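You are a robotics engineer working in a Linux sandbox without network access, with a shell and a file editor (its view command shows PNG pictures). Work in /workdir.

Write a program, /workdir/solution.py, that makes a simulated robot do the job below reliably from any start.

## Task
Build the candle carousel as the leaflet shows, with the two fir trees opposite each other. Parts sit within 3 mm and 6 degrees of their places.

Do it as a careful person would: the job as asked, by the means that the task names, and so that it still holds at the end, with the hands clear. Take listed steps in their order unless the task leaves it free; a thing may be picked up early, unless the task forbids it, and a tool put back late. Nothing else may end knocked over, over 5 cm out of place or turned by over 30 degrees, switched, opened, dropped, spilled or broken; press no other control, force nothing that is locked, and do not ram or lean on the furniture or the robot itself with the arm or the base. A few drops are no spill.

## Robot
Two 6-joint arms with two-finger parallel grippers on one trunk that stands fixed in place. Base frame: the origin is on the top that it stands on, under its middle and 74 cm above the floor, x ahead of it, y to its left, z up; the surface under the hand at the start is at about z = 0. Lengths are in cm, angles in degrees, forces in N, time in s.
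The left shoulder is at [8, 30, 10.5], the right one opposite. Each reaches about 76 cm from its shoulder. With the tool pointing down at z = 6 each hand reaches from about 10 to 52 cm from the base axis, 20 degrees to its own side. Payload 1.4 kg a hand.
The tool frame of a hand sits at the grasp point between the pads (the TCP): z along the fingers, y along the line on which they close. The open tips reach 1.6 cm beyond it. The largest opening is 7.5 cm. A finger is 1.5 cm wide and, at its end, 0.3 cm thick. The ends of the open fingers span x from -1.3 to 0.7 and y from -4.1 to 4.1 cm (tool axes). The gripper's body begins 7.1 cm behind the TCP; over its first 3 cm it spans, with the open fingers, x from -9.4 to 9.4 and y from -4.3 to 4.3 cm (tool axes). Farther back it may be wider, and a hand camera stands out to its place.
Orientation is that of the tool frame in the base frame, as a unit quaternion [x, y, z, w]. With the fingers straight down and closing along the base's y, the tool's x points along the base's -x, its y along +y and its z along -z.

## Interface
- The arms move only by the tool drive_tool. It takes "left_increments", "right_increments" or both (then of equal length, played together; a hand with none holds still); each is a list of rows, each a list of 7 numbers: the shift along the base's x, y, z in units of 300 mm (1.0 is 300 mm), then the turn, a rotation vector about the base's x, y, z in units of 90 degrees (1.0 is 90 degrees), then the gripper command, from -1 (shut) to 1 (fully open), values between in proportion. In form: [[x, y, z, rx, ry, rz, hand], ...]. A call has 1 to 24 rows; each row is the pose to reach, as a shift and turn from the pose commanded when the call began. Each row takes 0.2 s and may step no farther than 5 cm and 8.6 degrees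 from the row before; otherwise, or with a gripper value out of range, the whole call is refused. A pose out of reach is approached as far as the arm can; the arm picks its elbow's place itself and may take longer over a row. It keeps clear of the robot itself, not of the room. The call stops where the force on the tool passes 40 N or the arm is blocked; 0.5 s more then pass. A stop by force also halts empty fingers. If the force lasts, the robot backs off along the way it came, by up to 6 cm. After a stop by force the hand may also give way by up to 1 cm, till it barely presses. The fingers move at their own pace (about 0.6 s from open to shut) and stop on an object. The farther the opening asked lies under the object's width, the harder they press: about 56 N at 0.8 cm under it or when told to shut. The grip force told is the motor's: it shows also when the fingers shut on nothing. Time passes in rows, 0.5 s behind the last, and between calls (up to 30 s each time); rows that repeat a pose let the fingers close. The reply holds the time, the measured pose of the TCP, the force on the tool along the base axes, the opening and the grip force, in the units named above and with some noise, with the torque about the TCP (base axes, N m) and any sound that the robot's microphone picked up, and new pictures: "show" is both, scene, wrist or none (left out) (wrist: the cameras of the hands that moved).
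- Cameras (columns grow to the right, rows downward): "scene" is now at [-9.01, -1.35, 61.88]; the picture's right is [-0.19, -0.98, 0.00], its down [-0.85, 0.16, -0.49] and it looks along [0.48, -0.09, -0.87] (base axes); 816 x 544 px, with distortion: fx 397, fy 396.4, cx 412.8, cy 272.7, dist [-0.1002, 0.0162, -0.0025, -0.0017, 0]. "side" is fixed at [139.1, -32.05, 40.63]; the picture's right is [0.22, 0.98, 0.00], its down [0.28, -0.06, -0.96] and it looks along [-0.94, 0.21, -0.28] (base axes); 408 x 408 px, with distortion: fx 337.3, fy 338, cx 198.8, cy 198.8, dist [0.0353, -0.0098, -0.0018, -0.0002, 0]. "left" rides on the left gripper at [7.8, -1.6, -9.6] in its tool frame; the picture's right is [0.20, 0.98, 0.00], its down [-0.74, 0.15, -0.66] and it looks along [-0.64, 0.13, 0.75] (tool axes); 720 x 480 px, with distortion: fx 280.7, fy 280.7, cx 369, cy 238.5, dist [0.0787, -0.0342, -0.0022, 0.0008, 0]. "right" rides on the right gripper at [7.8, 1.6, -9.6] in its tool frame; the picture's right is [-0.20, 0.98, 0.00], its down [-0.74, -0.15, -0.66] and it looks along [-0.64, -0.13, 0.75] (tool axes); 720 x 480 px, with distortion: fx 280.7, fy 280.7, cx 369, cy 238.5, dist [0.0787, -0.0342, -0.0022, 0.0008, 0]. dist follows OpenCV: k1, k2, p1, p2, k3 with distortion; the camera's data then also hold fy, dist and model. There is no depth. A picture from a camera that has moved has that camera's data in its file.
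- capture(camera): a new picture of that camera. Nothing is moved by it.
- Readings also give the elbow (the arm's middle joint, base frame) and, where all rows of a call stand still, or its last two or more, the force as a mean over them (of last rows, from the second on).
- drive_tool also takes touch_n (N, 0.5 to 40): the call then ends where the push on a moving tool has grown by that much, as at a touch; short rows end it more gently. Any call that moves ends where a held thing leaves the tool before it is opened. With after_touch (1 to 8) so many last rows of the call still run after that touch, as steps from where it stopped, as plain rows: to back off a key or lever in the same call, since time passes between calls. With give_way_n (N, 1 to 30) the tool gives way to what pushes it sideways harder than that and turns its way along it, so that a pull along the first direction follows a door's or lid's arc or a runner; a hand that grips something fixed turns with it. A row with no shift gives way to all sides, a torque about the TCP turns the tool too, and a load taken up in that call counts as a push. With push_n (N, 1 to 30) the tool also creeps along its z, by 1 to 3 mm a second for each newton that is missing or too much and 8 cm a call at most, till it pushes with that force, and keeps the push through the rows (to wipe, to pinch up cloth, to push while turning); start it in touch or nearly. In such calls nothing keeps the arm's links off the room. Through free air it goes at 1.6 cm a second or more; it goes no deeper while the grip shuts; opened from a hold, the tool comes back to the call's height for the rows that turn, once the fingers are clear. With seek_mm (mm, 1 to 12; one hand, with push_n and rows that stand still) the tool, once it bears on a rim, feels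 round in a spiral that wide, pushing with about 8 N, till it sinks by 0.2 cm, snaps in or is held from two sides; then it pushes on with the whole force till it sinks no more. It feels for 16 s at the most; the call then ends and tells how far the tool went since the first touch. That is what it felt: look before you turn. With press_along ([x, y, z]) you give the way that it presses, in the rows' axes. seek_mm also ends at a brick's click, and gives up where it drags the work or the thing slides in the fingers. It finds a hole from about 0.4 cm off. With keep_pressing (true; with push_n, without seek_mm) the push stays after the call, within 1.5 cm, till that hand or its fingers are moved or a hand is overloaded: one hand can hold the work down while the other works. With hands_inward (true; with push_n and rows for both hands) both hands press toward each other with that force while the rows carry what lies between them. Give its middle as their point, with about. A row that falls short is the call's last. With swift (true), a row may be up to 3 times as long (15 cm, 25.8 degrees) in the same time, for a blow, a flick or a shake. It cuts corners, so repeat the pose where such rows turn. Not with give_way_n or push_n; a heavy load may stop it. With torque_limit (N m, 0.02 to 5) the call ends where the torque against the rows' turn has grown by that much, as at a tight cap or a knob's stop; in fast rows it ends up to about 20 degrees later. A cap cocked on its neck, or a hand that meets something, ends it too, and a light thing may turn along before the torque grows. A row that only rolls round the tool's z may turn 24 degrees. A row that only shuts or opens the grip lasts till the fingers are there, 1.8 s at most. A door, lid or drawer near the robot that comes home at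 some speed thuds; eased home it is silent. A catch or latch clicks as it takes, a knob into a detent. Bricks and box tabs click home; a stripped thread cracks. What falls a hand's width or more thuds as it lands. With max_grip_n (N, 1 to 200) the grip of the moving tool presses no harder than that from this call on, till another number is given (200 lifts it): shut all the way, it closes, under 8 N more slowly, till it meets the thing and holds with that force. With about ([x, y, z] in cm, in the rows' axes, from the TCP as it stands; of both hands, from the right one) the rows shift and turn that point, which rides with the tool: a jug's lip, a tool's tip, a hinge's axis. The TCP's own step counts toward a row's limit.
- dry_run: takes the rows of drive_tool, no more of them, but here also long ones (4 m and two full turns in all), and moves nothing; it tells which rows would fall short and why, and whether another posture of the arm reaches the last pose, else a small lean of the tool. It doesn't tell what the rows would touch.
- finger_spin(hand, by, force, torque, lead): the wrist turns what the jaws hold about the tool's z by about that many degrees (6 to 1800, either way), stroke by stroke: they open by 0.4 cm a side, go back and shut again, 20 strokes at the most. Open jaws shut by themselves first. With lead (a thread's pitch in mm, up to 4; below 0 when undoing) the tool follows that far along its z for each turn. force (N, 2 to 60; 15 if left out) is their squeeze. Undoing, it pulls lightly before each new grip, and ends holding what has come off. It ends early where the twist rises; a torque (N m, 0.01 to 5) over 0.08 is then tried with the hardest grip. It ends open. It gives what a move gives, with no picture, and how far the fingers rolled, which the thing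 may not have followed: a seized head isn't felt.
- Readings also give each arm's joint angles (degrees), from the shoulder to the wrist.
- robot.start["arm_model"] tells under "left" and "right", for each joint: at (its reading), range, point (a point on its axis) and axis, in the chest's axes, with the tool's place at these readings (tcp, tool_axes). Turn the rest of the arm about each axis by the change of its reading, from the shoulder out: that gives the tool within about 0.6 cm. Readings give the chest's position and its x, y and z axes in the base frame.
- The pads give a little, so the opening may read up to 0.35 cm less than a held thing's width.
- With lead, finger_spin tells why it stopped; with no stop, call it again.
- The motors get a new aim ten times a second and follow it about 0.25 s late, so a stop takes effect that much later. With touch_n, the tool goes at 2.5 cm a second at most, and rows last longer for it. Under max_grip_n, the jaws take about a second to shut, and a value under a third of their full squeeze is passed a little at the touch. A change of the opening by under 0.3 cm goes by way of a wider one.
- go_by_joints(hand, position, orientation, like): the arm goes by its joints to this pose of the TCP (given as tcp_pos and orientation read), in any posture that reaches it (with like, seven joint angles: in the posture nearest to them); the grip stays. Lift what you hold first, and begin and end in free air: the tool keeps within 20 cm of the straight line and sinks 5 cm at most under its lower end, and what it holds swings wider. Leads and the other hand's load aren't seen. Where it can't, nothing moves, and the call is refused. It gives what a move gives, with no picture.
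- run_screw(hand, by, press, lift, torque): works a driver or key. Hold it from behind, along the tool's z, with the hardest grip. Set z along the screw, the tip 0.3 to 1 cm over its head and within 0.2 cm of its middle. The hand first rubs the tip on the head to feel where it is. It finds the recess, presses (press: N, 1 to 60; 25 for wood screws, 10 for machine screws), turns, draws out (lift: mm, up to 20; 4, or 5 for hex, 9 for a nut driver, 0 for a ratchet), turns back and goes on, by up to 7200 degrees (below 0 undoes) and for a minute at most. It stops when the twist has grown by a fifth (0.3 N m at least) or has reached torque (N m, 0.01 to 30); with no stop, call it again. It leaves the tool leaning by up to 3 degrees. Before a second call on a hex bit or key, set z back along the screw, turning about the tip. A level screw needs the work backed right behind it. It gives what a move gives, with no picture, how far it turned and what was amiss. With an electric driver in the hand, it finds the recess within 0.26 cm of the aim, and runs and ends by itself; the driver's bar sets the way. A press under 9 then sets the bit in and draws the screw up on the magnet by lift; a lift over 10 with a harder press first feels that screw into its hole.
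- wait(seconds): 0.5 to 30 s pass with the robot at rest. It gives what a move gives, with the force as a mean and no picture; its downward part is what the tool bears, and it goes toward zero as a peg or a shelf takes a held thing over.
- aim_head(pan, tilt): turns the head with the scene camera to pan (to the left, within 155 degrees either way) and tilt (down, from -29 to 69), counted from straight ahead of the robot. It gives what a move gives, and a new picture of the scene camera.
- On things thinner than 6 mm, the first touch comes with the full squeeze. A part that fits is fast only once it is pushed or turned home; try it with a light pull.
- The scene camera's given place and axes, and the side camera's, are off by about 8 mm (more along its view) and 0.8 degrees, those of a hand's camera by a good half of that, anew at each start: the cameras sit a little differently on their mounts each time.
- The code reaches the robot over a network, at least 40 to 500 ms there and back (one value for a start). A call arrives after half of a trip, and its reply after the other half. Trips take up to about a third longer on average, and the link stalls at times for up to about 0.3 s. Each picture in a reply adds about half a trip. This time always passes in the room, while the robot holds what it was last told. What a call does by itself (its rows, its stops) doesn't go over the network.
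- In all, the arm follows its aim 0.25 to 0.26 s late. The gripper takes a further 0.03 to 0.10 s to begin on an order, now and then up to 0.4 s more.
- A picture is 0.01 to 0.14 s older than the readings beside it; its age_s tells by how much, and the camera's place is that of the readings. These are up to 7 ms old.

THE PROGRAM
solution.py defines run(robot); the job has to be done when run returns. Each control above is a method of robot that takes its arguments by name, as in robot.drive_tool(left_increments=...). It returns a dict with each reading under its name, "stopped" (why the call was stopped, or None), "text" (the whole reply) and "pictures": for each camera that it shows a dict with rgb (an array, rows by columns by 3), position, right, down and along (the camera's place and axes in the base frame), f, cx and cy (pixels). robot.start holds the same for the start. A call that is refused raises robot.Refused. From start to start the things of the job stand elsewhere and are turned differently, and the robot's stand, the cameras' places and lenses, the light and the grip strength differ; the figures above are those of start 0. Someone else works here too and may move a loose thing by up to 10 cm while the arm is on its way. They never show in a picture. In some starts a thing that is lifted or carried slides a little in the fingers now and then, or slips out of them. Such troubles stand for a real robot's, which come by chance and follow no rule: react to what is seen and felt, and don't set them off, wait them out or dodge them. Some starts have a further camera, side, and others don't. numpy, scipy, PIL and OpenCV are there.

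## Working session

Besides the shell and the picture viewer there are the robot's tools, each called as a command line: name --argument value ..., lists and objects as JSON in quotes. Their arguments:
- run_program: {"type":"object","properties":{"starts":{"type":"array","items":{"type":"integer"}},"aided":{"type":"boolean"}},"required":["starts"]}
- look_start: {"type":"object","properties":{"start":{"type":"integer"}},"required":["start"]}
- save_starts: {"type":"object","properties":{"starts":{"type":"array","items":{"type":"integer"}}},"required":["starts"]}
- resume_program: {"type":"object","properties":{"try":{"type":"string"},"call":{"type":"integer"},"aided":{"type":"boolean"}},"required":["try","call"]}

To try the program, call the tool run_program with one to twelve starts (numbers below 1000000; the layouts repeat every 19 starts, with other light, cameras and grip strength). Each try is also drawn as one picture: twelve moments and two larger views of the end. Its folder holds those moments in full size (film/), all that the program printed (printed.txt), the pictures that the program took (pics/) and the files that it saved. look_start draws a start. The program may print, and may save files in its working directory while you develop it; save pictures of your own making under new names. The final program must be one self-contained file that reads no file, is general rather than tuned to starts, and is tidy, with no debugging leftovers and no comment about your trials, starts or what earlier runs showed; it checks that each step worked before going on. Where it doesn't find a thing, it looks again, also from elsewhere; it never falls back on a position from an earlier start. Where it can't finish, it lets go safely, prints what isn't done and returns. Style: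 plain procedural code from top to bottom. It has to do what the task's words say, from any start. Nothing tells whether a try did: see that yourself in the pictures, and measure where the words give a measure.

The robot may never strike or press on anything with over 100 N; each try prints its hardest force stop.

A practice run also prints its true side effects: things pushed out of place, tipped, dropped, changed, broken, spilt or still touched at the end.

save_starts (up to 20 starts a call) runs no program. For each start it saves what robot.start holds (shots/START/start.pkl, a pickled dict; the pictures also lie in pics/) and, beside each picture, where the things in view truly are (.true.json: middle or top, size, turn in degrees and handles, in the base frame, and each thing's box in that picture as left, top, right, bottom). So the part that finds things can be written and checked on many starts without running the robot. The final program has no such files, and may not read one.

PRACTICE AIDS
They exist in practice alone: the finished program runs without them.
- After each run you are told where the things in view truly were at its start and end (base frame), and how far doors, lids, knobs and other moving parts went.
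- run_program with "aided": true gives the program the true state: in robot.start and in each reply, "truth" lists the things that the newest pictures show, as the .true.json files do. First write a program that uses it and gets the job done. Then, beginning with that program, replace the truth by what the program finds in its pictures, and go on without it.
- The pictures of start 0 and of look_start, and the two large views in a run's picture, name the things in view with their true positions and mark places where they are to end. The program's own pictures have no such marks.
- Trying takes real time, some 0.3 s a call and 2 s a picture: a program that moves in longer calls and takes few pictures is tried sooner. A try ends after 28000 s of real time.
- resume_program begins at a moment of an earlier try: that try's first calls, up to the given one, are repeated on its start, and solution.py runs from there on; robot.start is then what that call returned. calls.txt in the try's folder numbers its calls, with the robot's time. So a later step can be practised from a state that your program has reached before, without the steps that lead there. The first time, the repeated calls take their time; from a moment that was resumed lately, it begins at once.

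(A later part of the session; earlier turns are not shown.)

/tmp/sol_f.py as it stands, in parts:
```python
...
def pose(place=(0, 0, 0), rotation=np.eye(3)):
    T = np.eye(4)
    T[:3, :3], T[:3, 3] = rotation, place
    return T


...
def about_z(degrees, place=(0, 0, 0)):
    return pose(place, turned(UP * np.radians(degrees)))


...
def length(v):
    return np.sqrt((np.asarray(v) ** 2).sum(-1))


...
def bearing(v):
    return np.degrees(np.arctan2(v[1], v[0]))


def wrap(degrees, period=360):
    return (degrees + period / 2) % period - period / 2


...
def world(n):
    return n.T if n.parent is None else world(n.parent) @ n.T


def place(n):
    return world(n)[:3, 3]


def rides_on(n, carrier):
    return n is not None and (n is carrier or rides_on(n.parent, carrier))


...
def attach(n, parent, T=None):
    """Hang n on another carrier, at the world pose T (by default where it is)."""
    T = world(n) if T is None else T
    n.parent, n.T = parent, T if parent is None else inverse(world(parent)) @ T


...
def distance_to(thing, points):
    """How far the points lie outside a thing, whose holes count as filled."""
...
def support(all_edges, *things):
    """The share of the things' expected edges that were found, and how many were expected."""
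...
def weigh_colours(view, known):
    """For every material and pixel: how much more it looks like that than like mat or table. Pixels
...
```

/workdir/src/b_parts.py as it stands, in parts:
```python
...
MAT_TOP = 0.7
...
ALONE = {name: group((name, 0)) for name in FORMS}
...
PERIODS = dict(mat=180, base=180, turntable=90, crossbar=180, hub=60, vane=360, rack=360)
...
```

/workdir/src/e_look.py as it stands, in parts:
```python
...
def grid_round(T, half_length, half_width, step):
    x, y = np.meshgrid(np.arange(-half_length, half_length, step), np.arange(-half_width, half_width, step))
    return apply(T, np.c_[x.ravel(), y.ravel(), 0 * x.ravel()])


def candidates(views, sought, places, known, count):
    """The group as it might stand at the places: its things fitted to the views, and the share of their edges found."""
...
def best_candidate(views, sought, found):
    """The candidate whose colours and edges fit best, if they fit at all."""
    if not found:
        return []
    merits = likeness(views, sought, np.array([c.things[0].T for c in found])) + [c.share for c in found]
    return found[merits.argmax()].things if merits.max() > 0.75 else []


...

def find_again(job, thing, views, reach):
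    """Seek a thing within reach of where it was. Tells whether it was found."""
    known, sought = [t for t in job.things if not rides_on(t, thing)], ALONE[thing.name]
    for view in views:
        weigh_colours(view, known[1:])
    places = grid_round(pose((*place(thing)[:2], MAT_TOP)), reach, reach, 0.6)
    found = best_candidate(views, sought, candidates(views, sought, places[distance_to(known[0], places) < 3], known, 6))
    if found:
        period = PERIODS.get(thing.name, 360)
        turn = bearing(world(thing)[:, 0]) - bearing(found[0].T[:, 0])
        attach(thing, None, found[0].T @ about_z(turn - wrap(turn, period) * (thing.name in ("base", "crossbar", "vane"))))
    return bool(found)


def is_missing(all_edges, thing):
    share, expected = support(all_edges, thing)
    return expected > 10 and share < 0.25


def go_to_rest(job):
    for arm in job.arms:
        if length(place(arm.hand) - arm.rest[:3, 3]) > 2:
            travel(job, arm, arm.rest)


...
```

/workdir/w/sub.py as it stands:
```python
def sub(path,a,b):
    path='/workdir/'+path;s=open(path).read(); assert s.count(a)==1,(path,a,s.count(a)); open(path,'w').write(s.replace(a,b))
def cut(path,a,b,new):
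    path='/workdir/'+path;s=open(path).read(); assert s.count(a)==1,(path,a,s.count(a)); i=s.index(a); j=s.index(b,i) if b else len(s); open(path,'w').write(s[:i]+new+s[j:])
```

View /workdir/w/a.png

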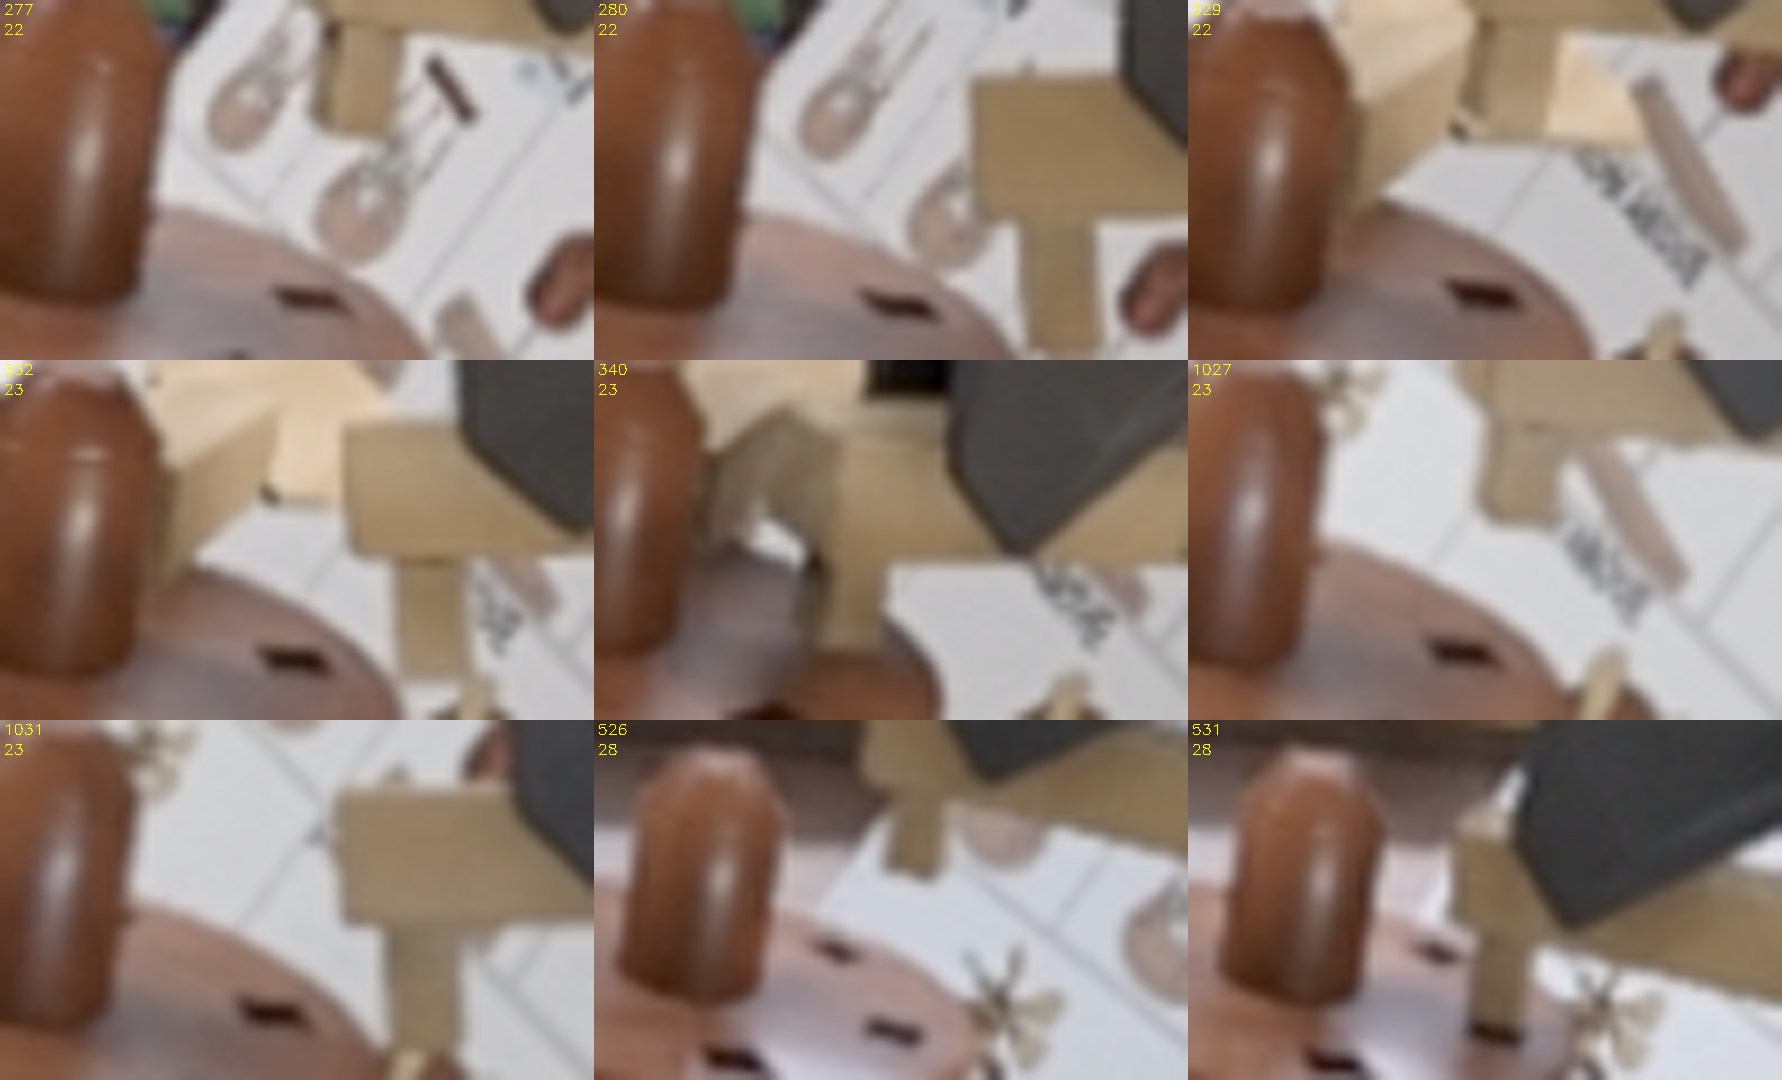

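```bash
cd /workdir; export OMP_NUM_THREADS=1; w/lg 022_start14 221 260 | grep "follow\|shut" | cut -c1-100;  w/lg 022_start18 970 1010 | grep "follow" | cut -c1-100; python3 -c "import mujoco" 2>&1 | tail -1
python3 - <<'E'
exec(open('/workdir/w/sub.py').read())
cut('src/e_look.py','def find_again(job, thing, views, reach):','def go_to_rest','''def find_again(job, thing, views, reach):
    """Seek a thing within reach of where it was. Tells whether it was found."""
    known, sought = [t for t in job.things if not rides_on(t, thing)], ALONE[thing.name]
    for view in views:
        weigh_colours(view, known[1:])
    places = grid_round(pose((*place(thing)[:2], MAT_TOP)), reach, reach, 0.6)
    found = best_candidate(views, sought, candidates(views, sought, places[distance_to(known[0], places) < 3], known, 6))
    if found:
        turn = bearing(world(thing)[:, 0]) - bearing(found[0].T[:, 0])
        turn = wrap(turn, PERIODS[thing.name]) - turn if thing.name in ("base", "crossbar", "vane") else -turn
        T = found[0].T @ about_z(-turn)
        if length((place(thing) - T[:3, 3]) * [1, 1, 0.5]) < 0.5:
            T[2, 3] = place(thing)[2]
        attach(thing, None, T)
    return bool(found)


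def is_missing(all_edges, thing, least=0.25):
    share, expected = support(all_edges, thing)
    return expected > 17 and share < least - 1.5 / expected * (least > 0.25)


''')
E
git diff --stat 2>/dev/null | tail -1; sed -n '/^def find_again/,$p' src/e_look.py | head -24
```

```text
[226] shut right 4.08 36.5
[228] follow drag [2.41 -3.84 -.15 -5.03 -4.49 -2.49] [11.3 -9.8 .4]
[229] follow drag [2.18 -4.12 -.18 -5.42 -3.75 -3.01] [11.1 -9.8 .8]
[230] follow drag [2.08 -4.4 -.21 -5.47 -3.39 -3.39] [8.9 -10.6 -1.1]
[240] shut right 4.06 37.0
[241] follow drag [2.01 -1.49 .04 -2.62 -3.3 -.11] [13.2 -3.0 -2.6]
[242] follow drag [2.68 -2.24 0. -3.5 -4.38 -.65] [21.4 -4.7 -6.2]
[243] follow drag [2.63 -2.92 -.02 -4.05 -4.44 -1.72] [10.8 -7.7 -5.9]
[253] shut right 4.1 38.2
[254] follow drag [.99 -1.1 .08 -1.73 -1.36 .08] [12.9 -.8 .6]
[255] follow drag [1.89 -2.04 .01 -3.03 -2.4 .1] [12.1 -5.0 -3.7]
[256] follow drag [2.28 -2.74 -.03 -4.17 -3.38 -.4] [14.4 -6.9 -5.5]
[977] follow drag [2.25 -3.45 -.03 -4.53 -4.09 -2.88] [10.0 -7.0 -4.8]
[978] follow drag [2.21 -3.82 -.04 -5.08 -3.87 -3.12] [10.5 -8.8 -4.4]
[979] follow drag [2.27 -4.38 -.06 -5.93 -3.71 -3.73] [10.3 -10.2 -5.7]
[990] follow drag [1.92 -1.57 -.01 -2.09 -2.62 -.05] [16.1 -3.2 -4.0]
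[991] follow drag [2.21 -2.31 -0. -2.94 -3.23 -1.12] [13.6 -6.4 -4.7]
[992] follow drag [2.21 -2.9 -.04 -3.85 -3.36 -1.92] [11.9 -8.6 -5.4]
[1004] follow drag [.71 -.87 -0. -.58 -.74 -.14] [7.8 -3.5 -.9]
[1005] follow drag [1.38 -1.64 .03 -2.06 -1.64 -.54] [9.1 -5.4 -2.7]
[1006] follow drag [2.02 -2.27 .03 -3. -2.77 -.84] [14.4 -5.8 -4.1]
def find_again(job, thing, views, reach):
    """Seek a thing within reach of where it was. Tells whether it was found."""
    known, sought = [t for t in job.things if not rides_on(t, thing)], ALONE[thing.name]
    for view in views:
        weigh_colours(view, known[1:])
    places = grid_round(pose((*place(thing)[:2], MAT_TOP)), reach, reach, 0.6)
    found = best_candidate(views, sought, candidates(views, sought, places[distance_to(known[0], places) < 3], known, 6))
    if found:
        turn = bearing(world(thing)[:, 0]) - bearing(found[0].T[:, 0])
        turn = wrap(turn, PERIODS[thing.name]) - turn if thing.name in ("base", "crossbar", "vane") else -turn
        T = found[0].T @ about_z(-turn)
        if length((place(thing) - T[:3, 3]) * [1, 1, 0.5]) < 0.5:
            T[2, 3] = place(thing)[2]
        attach(thing, None, T)
    return bool(found)


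def is_missing(all_edges, thing, least=0.25):
    share, expected = support(all_edges, thing)
    return expected > 17 and share < least - 1.5 / expected * (least > 0.25)


def go_to_rest(job):
    for arm in job.arms:
```

```bash
cd /workdir; wc -l src/*.py
```

```text
  227 src/a_geom.py
  126 src/b_parts.py
  358 src/c_vision.py
  360 src/d_arm.py
  274 src/e_look.py
  187 src/f_plan.py
  384 src/g_work.py
  129 src/h_main.py
 2045 total
```

```bash
cd /workdir; cat src/a_geom.py src/b_parts.py
```

```text
from types import SimpleNamespace

import cv2
import numpy as np
from scipy.spatial import ConvexHull
from scipy.spatial.distance import cdist
from scipy.spatial.transform import Rotation

UP = np.array([0.0, 0.0, 1.0])


class Record(SimpleNamespace):
    """A bundle of named values that equals only itself."""
    __eq__, __ne__, __hash__ = object.__eq__, object.__ne__, object.__hash__


# ---------------------------------------------------------------- poses

def pose(place=(0, 0, 0), rotation=np.eye(3)):
    T = np.eye(4)
    T[:3, :3], T[:3, 3] = rotation, place
    return T


def turned(vector):
    """Rotation matrix of a rotation vector in radians."""
    return cv2.Rodrigues(np.array(vector, float))[0]


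def turn_of(rotation):
    return Rotation.from_matrix(rotation[:3, :3]).as_rotvec()


def about_z(degrees, place=(0, 0, 0)):
    return pose(place, turned(UP * np.radians(degrees)))


def inverse(T):
    return pose(-T[:3, :3].T @ T[:3, 3], T[:3, :3].T)


def apply(T, points):
    return np.asarray(points, float) @ T[:3, :3].T + T[:3, 3]


def length(v):
    return np.sqrt((np.asarray(v) ** 2).sum(-1))


def unit(v):
    return v / (length(v)[..., None] + 1e-12)


def bearing(v):
    return np.degrees(np.arctan2(v[1], v[0]))


def wrap(degrees, period=360):
    return (degrees + period / 2) % period - period / 2


def lean(T):
    """Angle in degrees between a pose's z axis and the vertical."""
    return np.degrees(np.arccos(np.clip(T[2, 2], -1, 1)))


# ---------------------------------------------------------------- shapes

UNKNOWN, FELT, TREE, WALNUT, PINE, OAK, BRASS, RED, WHITE, STEEL, INK, BLACK, HOLE = range(13)


def lathe(stuff, profile, at=(0, 0)):
    """A turned surface. The profile runs outward, up and inward in (radius, height);
    a third entry changes the material from that point on."""
    bands = []
    for a, b in zip(profile, profile[1:]):
        stuff = a[2] if len(a) > 2 else stuff
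        bands.append([*at, a[0], a[1], b[0], b[1], stuff])
    bands = np.array(bands, float)
    run = unit(bands[:, 4:6] - bands[:, 2:4])
    out = np.c_[run[:, 1], -run[:, 0]]
    corner_out = unit(np.r_[out[:1], out] + np.r_[out, out[-1:]])
    rings = [[*at, p[0], p[1], *n] for p, n in zip(profile, corner_out) if p[0] > 0]
    return dict(bands=bands, rings=np.array(rings))


def block(stuff, corners):
    """The convex solid round these corners."""
    corners = np.array(corners, float)
    hull = ConvexHull(corners)
    lines = []
    for i, triangle in enumerate(hull.simplices):
        for k, j in enumerate(hull.neighbors[i]):
            n, m = hull.equations[i, :3], hull.equations[j, :3]
            if i < j and n @ m < 0.9999:
                a, b = sorted(np.delete(triangle, k))
                lines.append((a, b, np.r_[corners[a], corners[b], unit(n + m)]))
    planes = hull.equations[np.unique(hull.equations.round(4) + 0.0, axis=0, return_index=True)[1]]
    return dict(blocks=[(planes, stuff)], lines=np.array([line[2] for line in sorted(lines, key=lambda l: l[:2])]))


def box(stuff, xs, ys, zs, T=np.eye(4)):
    return block(stuff, apply(T, [(x, y, z) for x in xs for y in ys for z in zs]))


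def shape(*pieces):
    s = Record(blocks=[b for p in pieces for b in p.get("blocks", [])])
    for key, width in (("bands", 7), ("rings", 6), ("lines", 9)):
        setattr(s, key, np.vstack([p.get(key, np.zeros((0, width))) for p in pieces]))
    reach = s.rings[:, 2:3] * [1, 1, 0]
    ends = np.vstack([s.rings[:, [0, 1, 3]] + reach, s.rings[:, [0, 1, 3]] - reach,
                      s.bands[:, [0, 1, 5]], s.lines[:, :3], s.lines[:, 3:6]])
    s.low, s.high = ends.min(0), ends.max(0)
    return s


def node(name, form=None, parent=None, T=np.eye(4)):
    """A thing or a camera, with its pose T in the frame of whatever carries it."""
    return Record(name=name, form=form, parent=parent, T=T.copy())


def world(n):
    return n.T if n.parent is None else world(n.parent) @ n.T


def place(n):
    return world(n)[:3, 3]


def rides_on(n, carrier):
    return n is not None and (n is carrier or rides_on(n.parent, carrier))


def middle(n):
    return apply(world(n), (n.form.low + n.form.high) / 2)


def attach(n, parent, T=None):
    """Hang n on another carrier, at the world pose T (by default where it is)."""
    T = world(n) if T is None else T
    n.parent, n.T = parent, T if parent is None else inverse(world(parent)) @ T


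def hit_bands(bands, eye, rays):
    """Distance along every ray to every band of a turned surface."""
    x, y, r0, z0, r1, z1 = bands[:, :6].T
    ex, ey, dx, dy, dz = eye[0] - x, eye[1] - y, rays[:, :1], rays[:, 1:2], rays[:, 2:]
    flat = np.abs(z1 - z0) < 1e-3
    slope = (r1 - r0) / np.where(flat, 1, z1 - z0)
    radius = r0 + slope * (eye[2] - z0)
    a = dx * dx + dy * dy - (slope * dz) ** 2
    b = ex * dx + ey * dy - radius * slope * dz
    with np.errstate(invalid="ignore", divide="ignore"):
        root = np.sqrt(b * b - a * (ex * ex + ey * ey - radius * radius))
        t = np.where(flat, (z0 - eye[2]) / dz, (-b - np.sign(z1 - z0) * root) / a)
        along = np.where(flat, (np.hypot(ex + t * dx, ey + t * dy) - r0) / (r1 - r0),
                         (eye[2] + t * dz - z0) / (z1 - z0))
        return np.where((t > 0) & (along >= 0) & (along <= 1), t, np.inf)


def cast(things, eye, rays):
    """What the rays from eye meet first: distance, material, surface normal and index of the thing."""
    far, stuff = np.full(len(rays), np.inf), np.zeros(len(rays), int)
    normal, owner = np.zeros((len(rays), 3)), np.full(len(rays), -1)
    for index, thing in enumerate(things):
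        T, form = world(thing), thing.form
        e, d = apply(inverse(T), eye), rays @ T[:3, :3] + 1e-12
        a, b = (form.low - 0.01 - e) / d, (form.high + 0.01 - e) / d
        ids = np.flatnonzero(np.maximum(np.minimum(a, b).max(1), 0) < np.maximum(a, b).min(1))
        if not len(ids):
            continue
        d, hits = d[ids], []
        if len(form.bands):
            t = hit_bands(form.bands, e, d)
            band, t = form.bands[t.argmin(1)], t.min(1)
            out = unit(e[:2] + np.minimum(t, 1e3)[:, None] * d[:, :2] - band[:, :2])
            hits.append((t, band[:, 6], unit(np.c_[out * (band[:, 5:6] - band[:, 3:4]), band[:, 2] - band[:, 4]])))
        for planes, material in form.blocks:
            speed = d @ planes[:, :3].T
            t = -(planes[:, :3] @ e + planes[:, 3]) / np.where(speed == 0, 1e-12, speed)
            enter, leave = np.where(speed < 0, t, -np.inf), np.where(speed >= 0, t, np.inf).min(1)
            t = enter.max(1)
            hits.append((np.where((t > 0) & (t < leave), t, np.inf), np.full(len(t), material),
                         planes[enter.argmax(1), :3]))
        for t, material, n in hits:
            won = t < far[ids]
            k = ids[won]
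            far[k], stuff[k], normal[k], owner[k] = t[won], material[won], n[won] @ T[:3, :3].T, index
    return far, stuff, normal, owner


def spread(counts):
    """For curves with so many samples each: every sample's curve and its share of the way along."""
    curve = np.repeat(np.arange(len(counts)), counts)
    return curve, (np.arange(len(curve)) - (np.cumsum(counts) - counts)[curve] + 0.5) / counts[curve]


def outline(form, eye, step):
    """Samples of a shape's creases and silhouette as seen from eye: points, tangents, outward normals."""
    x, y, r0, z0, r1, z1 = form.bands[:, :6].T
    out = unit(np.c_[z1 - z0, r0 - r1])
    cosine = (out[:, 0] * r0 + out[:, 1] * (z0 - eye[2])) / (out[:, 0] * np.hypot(eye[0] - x, eye[1] - y) + 1e-9)
    lines = [form.lines]
    for side in (-1, 1):
        angle = np.arctan2(eye[1] - y, eye[0] - x) + side * np.arccos(np.clip(cosine, -1, 1))
        c, s = np.cos(angle), np.sin(angle)
        lines.append(np.c_[x + r0 * c, y + r0 * s, z0, x + r1 * c, y + r1 * s, z1,
                           out[:, 0] * c, out[:, 0] * s, out[:, 1]][(np.abs(cosine) < 1) & (out[:, 0] > 0)])
    lines = np.vstack(lines)
    way = lines[:, 3:6] - lines[:, :3]
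    i, share = spread(np.round(length(way) / step).astype(int))
    j, angle = spread(np.round(2 * np.pi * form.rings[:, 2] / step).astype(int))
    ring, c, s = form.rings[j].T, np.cos(2 * np.pi * angle), np.sin(2 * np.pi * angle)
    return (np.r_[lines[i, :3] + share[:, None] * way[i], np.c_[ring[0] + ring[2] * c, ring[1] + ring[2] * s, ring[3]]],
            np.r_[unit(way)[i], np.c_[-s, c, 0 * c]],
            np.r_[lines[i, 6:], np.c_[ring[4] * c, ring[4] * s, ring[5]]])


def distance_to(thing, points):
    """How far the points lie outside a thing, whose holes count as filled."""
    form, p = thing.form, apply(inverse(world(thing)), points)
    x, y, r0, z0, r1, z1 = form.bands[:, :6].T
    beside = np.hypot(p[:, :1] - x, p[:, 1:2] - y) - np.maximum(r0, r1)
    beyond = np.maximum(np.minimum(z0, z1) - p[:, 2:], p[:, 2:] - np.maximum(z0, z1))
    apart = [np.where((beside > 0) & (beyond > 0), np.hypot(beside, beyond), np.maximum(beside, beyond))]
    apart += [(p @ planes[:, :3].T + planes[:, 3]).max(1, keepdims=True) for planes, _ in form.blocks]
    return np.hstack(apart).min(1)


# ---------------------------------------------------------------- the parts, each with its origin under its middle

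def circle(radius, bearings):
    return [(radius * np.cos(a), radius * np.sin(a)) for a in np.radians(bearings)]


def dome(radius, height, middle, start=-90, count=7):
    return [(round(radius * np.cos(a), 3), middle + height * np.sin(a)) for a in np.radians(np.linspace(start, 90, count))]


MAT_TOP = 0.7
BASE_TOP = 2.38
CUPS = circle(7.58, [45, 135, 225, 315])
SOCKETS = circle(6.79, [0, 180])
DISC_TOP = 2.48
PEGS = circle(3.1, [45, 135, 225, 315])
HUB_TOP = 2.54
HOLE_RING = 2.24
VANE_PEG = 0.29
RACK_WIDTH = 4.09
CUP_WIDTH = 2.04
PILLAR_HALF = [(0, 0), (0.49, 0), (0.49, 1.2), (0.9, 1.2), (0.9, 1.79), (0.66, 2.27), (0.87, 2.79), (0.69, 3.33)]
BLADE = [(3.18, 0.885), (7.87, 2.305), (9.09, 1.7), (9.695, 0), (9.09, -1.7), (7.87, -2.305), (3.18, -0.885)]
# The leaflet's board leans back on its stand. Its drawings: middle (across, up) and half their width and height.
BOARD = pose(rotation=turned([0, -np.radians(30), 0]))
DRAWINGS = [(-15.3, 22.2, 4.6, 2.6), (-5.2, 20.7, 2.5, 1.6), (5, 19.8, 4, 1.2), (15, 21.3, 2.6, 1.8), (-15.3, 11.4, 2.6, 1.6),
            (-5.1, 11.4, 2.6, 1.6), (5, 13.7, 1.5, 1.5), (15.3, 12, 2, 2), (-10, 3, 2.6, 2.2), (10.1, 4.9, 3.5, 3.5)]

FORMS = dict(
    mat=shape(box(FELT, (-37.74, 37.74), (-16.28, 16.28), (-0.1, 0)), box(OAK, (-37.74, 37.74), (-16.28, 16.28), (-MAT_TOP, -0.1))),
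    base=shape(
        lathe(WALNUT, [(0, 0.69), (9.44, 0.69), (9.6, 0.96), (9.6, 1.62), (9.36, BASE_TOP), (0, BASE_TOP)]),
        lathe(BRASS, [(0.87, BASE_TOP), (0.87, 4.09), (0.5, 4.09), (0.33, 3.89, HOLE), (0.33, 2.5), (0, 2.5)]),
        *[lathe(BRASS, [(1.48, 2.56), (1.02, 2.56), (1.02, 3.83), (0.93, 3.83), (0.72, 3.66, HOLE), (0.72, 2.5), (0, 2.5)], at) for at in CUPS],
        *[lathe(WALNUT, [(1.13, BASE_TOP), (1.13, 3.75), (0.52, 3.75, HOLE), (0.52, 2.5), (0, 2.5)], at) for at in SOCKETS]),
    turntable=shape(
        lathe(STEEL, [(0, 0), (0.31, 0), (0.31, 1.99, WHITE), (4.7, 1.99), (4.7, DISC_TOP), (0.75, DISC_TOP, PINE),
                      (0.75, 9.14), (0.31, 9.73, STEEL), (0.31, 17.1), (0, 17.1)]),
        *[lathe(PINE, [(0.28, DISC_TOP), (0.28, 3.2), (0, 3.2)], at) for at in PEGS]),
    tree=shape(lathe(PINE, [(0, 0), (1.08, 0), (1.08, 1.09, TREE), (1.22, 1.09), (0.72, 2.57), (1.01, 2.57),
                            (0.47, 3.92), (0.79, 3.92), (0, 5.6)])),
    snowman=shape(lathe(PINE, [(0, 0), (1.08, 0), (1.08, 1.09), (0.3, 1.09)]),
                  lathe(WHITE, dome(1.19, 1.46, 1.84)), lathe(WHITE, dome(0.87, 0.94, 3.51)),
                  lathe(BLACK, [(0, 4.27), (0.85, 4.27), (0.85, 4.39), (0.56, 4.39), (0.56, 5.3), (0, 5.3)])),
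    toadstool=shape(lathe(WHITE, [(0, 0), (1.09, 0), (1.09, 0.94), (0.75, 1.49), (0.75, 2.75), (1.28, 2.75)]),
                    lathe(RED, dome(1.28, 1.45, 2.75, 0, 5))),
    candle=shape(lathe(RED, [(0, 0), (0.7, 0), (0.7, 6.36), (0.1, 7.07), (0, 7.07)])),
    pillar=shape(lathe(PINE, PILLAR_HALF + [(0.76, 6.95)] + [(r, 13.9 - z) for r, z in PILLAR_HALF[::-1]])),
    crossbar=shape(box(WALNUT, (-8.4, 8.4), (-1.2, 1.2), (0, 1.2)),
                   *[lathe(HOLE, [(r, 1.205), (0, 1.205)], (x, 0)) for x, r in ((-6.8, 0.53), (0, 0.35), (6.8, 0.53))]),
    hub=shape(lathe(WALNUT, [(0, 0), (3.1, 0), (3.1, HUB_TOP), (0.79, HUB_TOP), (0.79, 4.33), (0.37, 4.9), (0, 4.9)]),
              *[box(HOLE, (1.95, 2.56), (-0.305, 0.305), (2, HUB_TOP + 0.005), about_z(a)) for a in range(0, 360, 60)]),
    vane=shape(box(PINE, (-0.49, 3.72), (-0.57, 0.57), (0.93, 2.05)), box(PINE, (-VANE_PEG, VANE_PEG), (-VANE_PEG, VANE_PEG), (0, 0.93)),
               block(PINE, apply(pose((0, 0, 1.47), turned([np.radians(29.6), 0, 0])),
                                 [(x, y, z) for x, y in BLADE for z in (-0.082, 0.082)]))),
    stand=shape(lathe(OAK, [(2.35, 0), (2.35, 1.5), (0, 1.5)])),
    candle_ring=shape(lathe(OAK, [(1.29, 0), (1.29, 1.15), (0.81, 1.15), (0.81, 0.01)])),
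    pillar_ring=shape(lathe(OAK, [(1.29, 0), (1.29, 1.35), (0.6, 1.35)])),
    rack=shape(box(OAK, (-1.12, 2.97), (-9.02, 9.02), (0, 1.38))),
    leaflet=shape(
        box(WHITE, (-0.1, 0), (-21.2, 21.2), (0, 30.5), BOARD),
        block(UNKNOWN, [(x, y, z) for x, z in ((-0.2, 0), (-15.3, 26.2), (-18, 0)) for y in (-21.1, 21.1)]),
        *[block(INK, apply(BOARD, [(x, u + a * c, v + b * s) for c, s in circle(1, range(0, 360, 45)) for x in (0, 0.05)]))
          for u, v, a, b in DRAWINGS]),
    post=shape(lathe(BLACK, [(0, 0), (4.5, 0), (4.5, 12), (2.5, 12), (2.5, 70), (0, 70)])),
)
FORMS["mat"].coarse = 50


def group(*members):
    """Things that are sought together: the name of each and its place in the frame of the first."""
    things = [node(name, FORMS[name], None, pose(at)) for name, at in members]
    corners = np.vstack([apply(t.T, [t.form.low, t.form.high]) for t in things])
    return Record(things=things, middle=(corners.min(0) + corners.max(0)) / 2, size=length(np.ptp(corners, axis=0)), templates={})


ALONE = {name: group((name, 0)) for name in FORMS}
# The kit as it is laid out, the plainest to see first, and how many there are of each.
KIT = [(ALONE["base"], 1), (group(("stand", 0), ("turntable", 0)), 1),
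       (group(("rack", 0), *[("vane", (0, y, 0.42)) for y in (-7, 0, 7)]), 2), (ALONE["crossbar"], 1), (ALONE["hub"], 1),
       (group(("candle_ring", 0), ("candle", 0)), 4), (group(("pillar_ring", 0), ("pillar", (0, 0, 0.17))), 2),
       (ALONE["toadstool"], 1), (ALONE["snowman"], 1), (ALONE["tree"], 2)]
# The turn after which a thing that is not round looks the same again.
PERIODS = dict(mat=180, base=180, turntable=90, crossbar=180, hub=60, vane=360, rack=360)


# ---------------------------------------------------------------- the gripper, in the tool frame

# Sections through a finger: height z, its far and near edge in x, its thickness.
FINGER = [(1.6, -0.63, 0.59, 0.25), (-1.2, -2.76, 0.59, 0.76), (-3.6, -4.6, 0.59, 1.76), (-4.8, -9.4, 0.59, 2.4), (-6.4, -9.4, 0.59, 2.4)]


def finger_form(side):
    """A finger whose pad lies in the plane y = 0. Only the edges near its tip are there to be matched."""
    sections = [np.array([(far, 0, z), (near, 0, z), (near, side * thick, z), (far, side * thick, z)]) for z, far, near, thick in FINGER]
    form = shape(*[block(BLACK, np.r_[a, b]) for a, b in zip(sections, sections[1:])])
    outward = unit(np.array([(-1.0, -side, 0), (1, -side, 0), (1, side, 0), (-1, side, 0)]))
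    tip = sections[0]
    form.lines = np.array([np.r_[sections[i][k], sections[i + 1][k], outward[k]] for i in (0, 1) for k in range(4) if i == 0 or k == 2]
                          + [np.r_[tip[k - 1], tip[k], UP] for k in range(4)])
    return form


PALM = shape(box(BLACK, (-9.4, 0.6), (-4.6, 4.6), (-8.6, -5.4)), lathe(BLACK, [(0, -28), (3.2, -28), (3.2, -8.6), (0, -8.6)], (-4.5, 0)))


def row_of_balls(a, b, radius):
    ends = np.array([[*a, np.ravel(radius)[0]], [*b, np.ravel(radius)[-1]]], float)
    return np.linspace(*ends, 2 + int(length(ends[1, :3] - ends[0, :3]) / max(ends[:, 3].mean(), 0.4)))


def finger_balls():
    """Balls (x, y, z, radius) along the rim of a finger with its pad at y = 0."""
    rows = []
    for (z0, far0, near0, thick0), (z1, far1, near1, thick1) in zip(FINGER, FINGER[1:]):
        r0, r1 = thick0 / 2, thick1 / 2
        for x0, x1 in ((far0 + r0, far1 + r1), (near0 - r0, near1 - r1), ((far0 + near0) / 2, (far1 + near1) / 2)):
            rows.append(row_of_balls((x0, r0, z0 - r0), (x1, r1, z1 - r1), (r0, r1)))
    return np.vstack(rows)


FINGER_BALLS = finger_balls()
PALM_BALLS = np.vstack([row_of_balls((x, -3.4, -7.5), (x, 3.4, -7.5), 1.3) for x in (-8.3, -5.8, -3.2, -0.7)]
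                       + [row_of_balls((-4.5, 0, -10), (-4.5, 0, -18), 3.1)])
```

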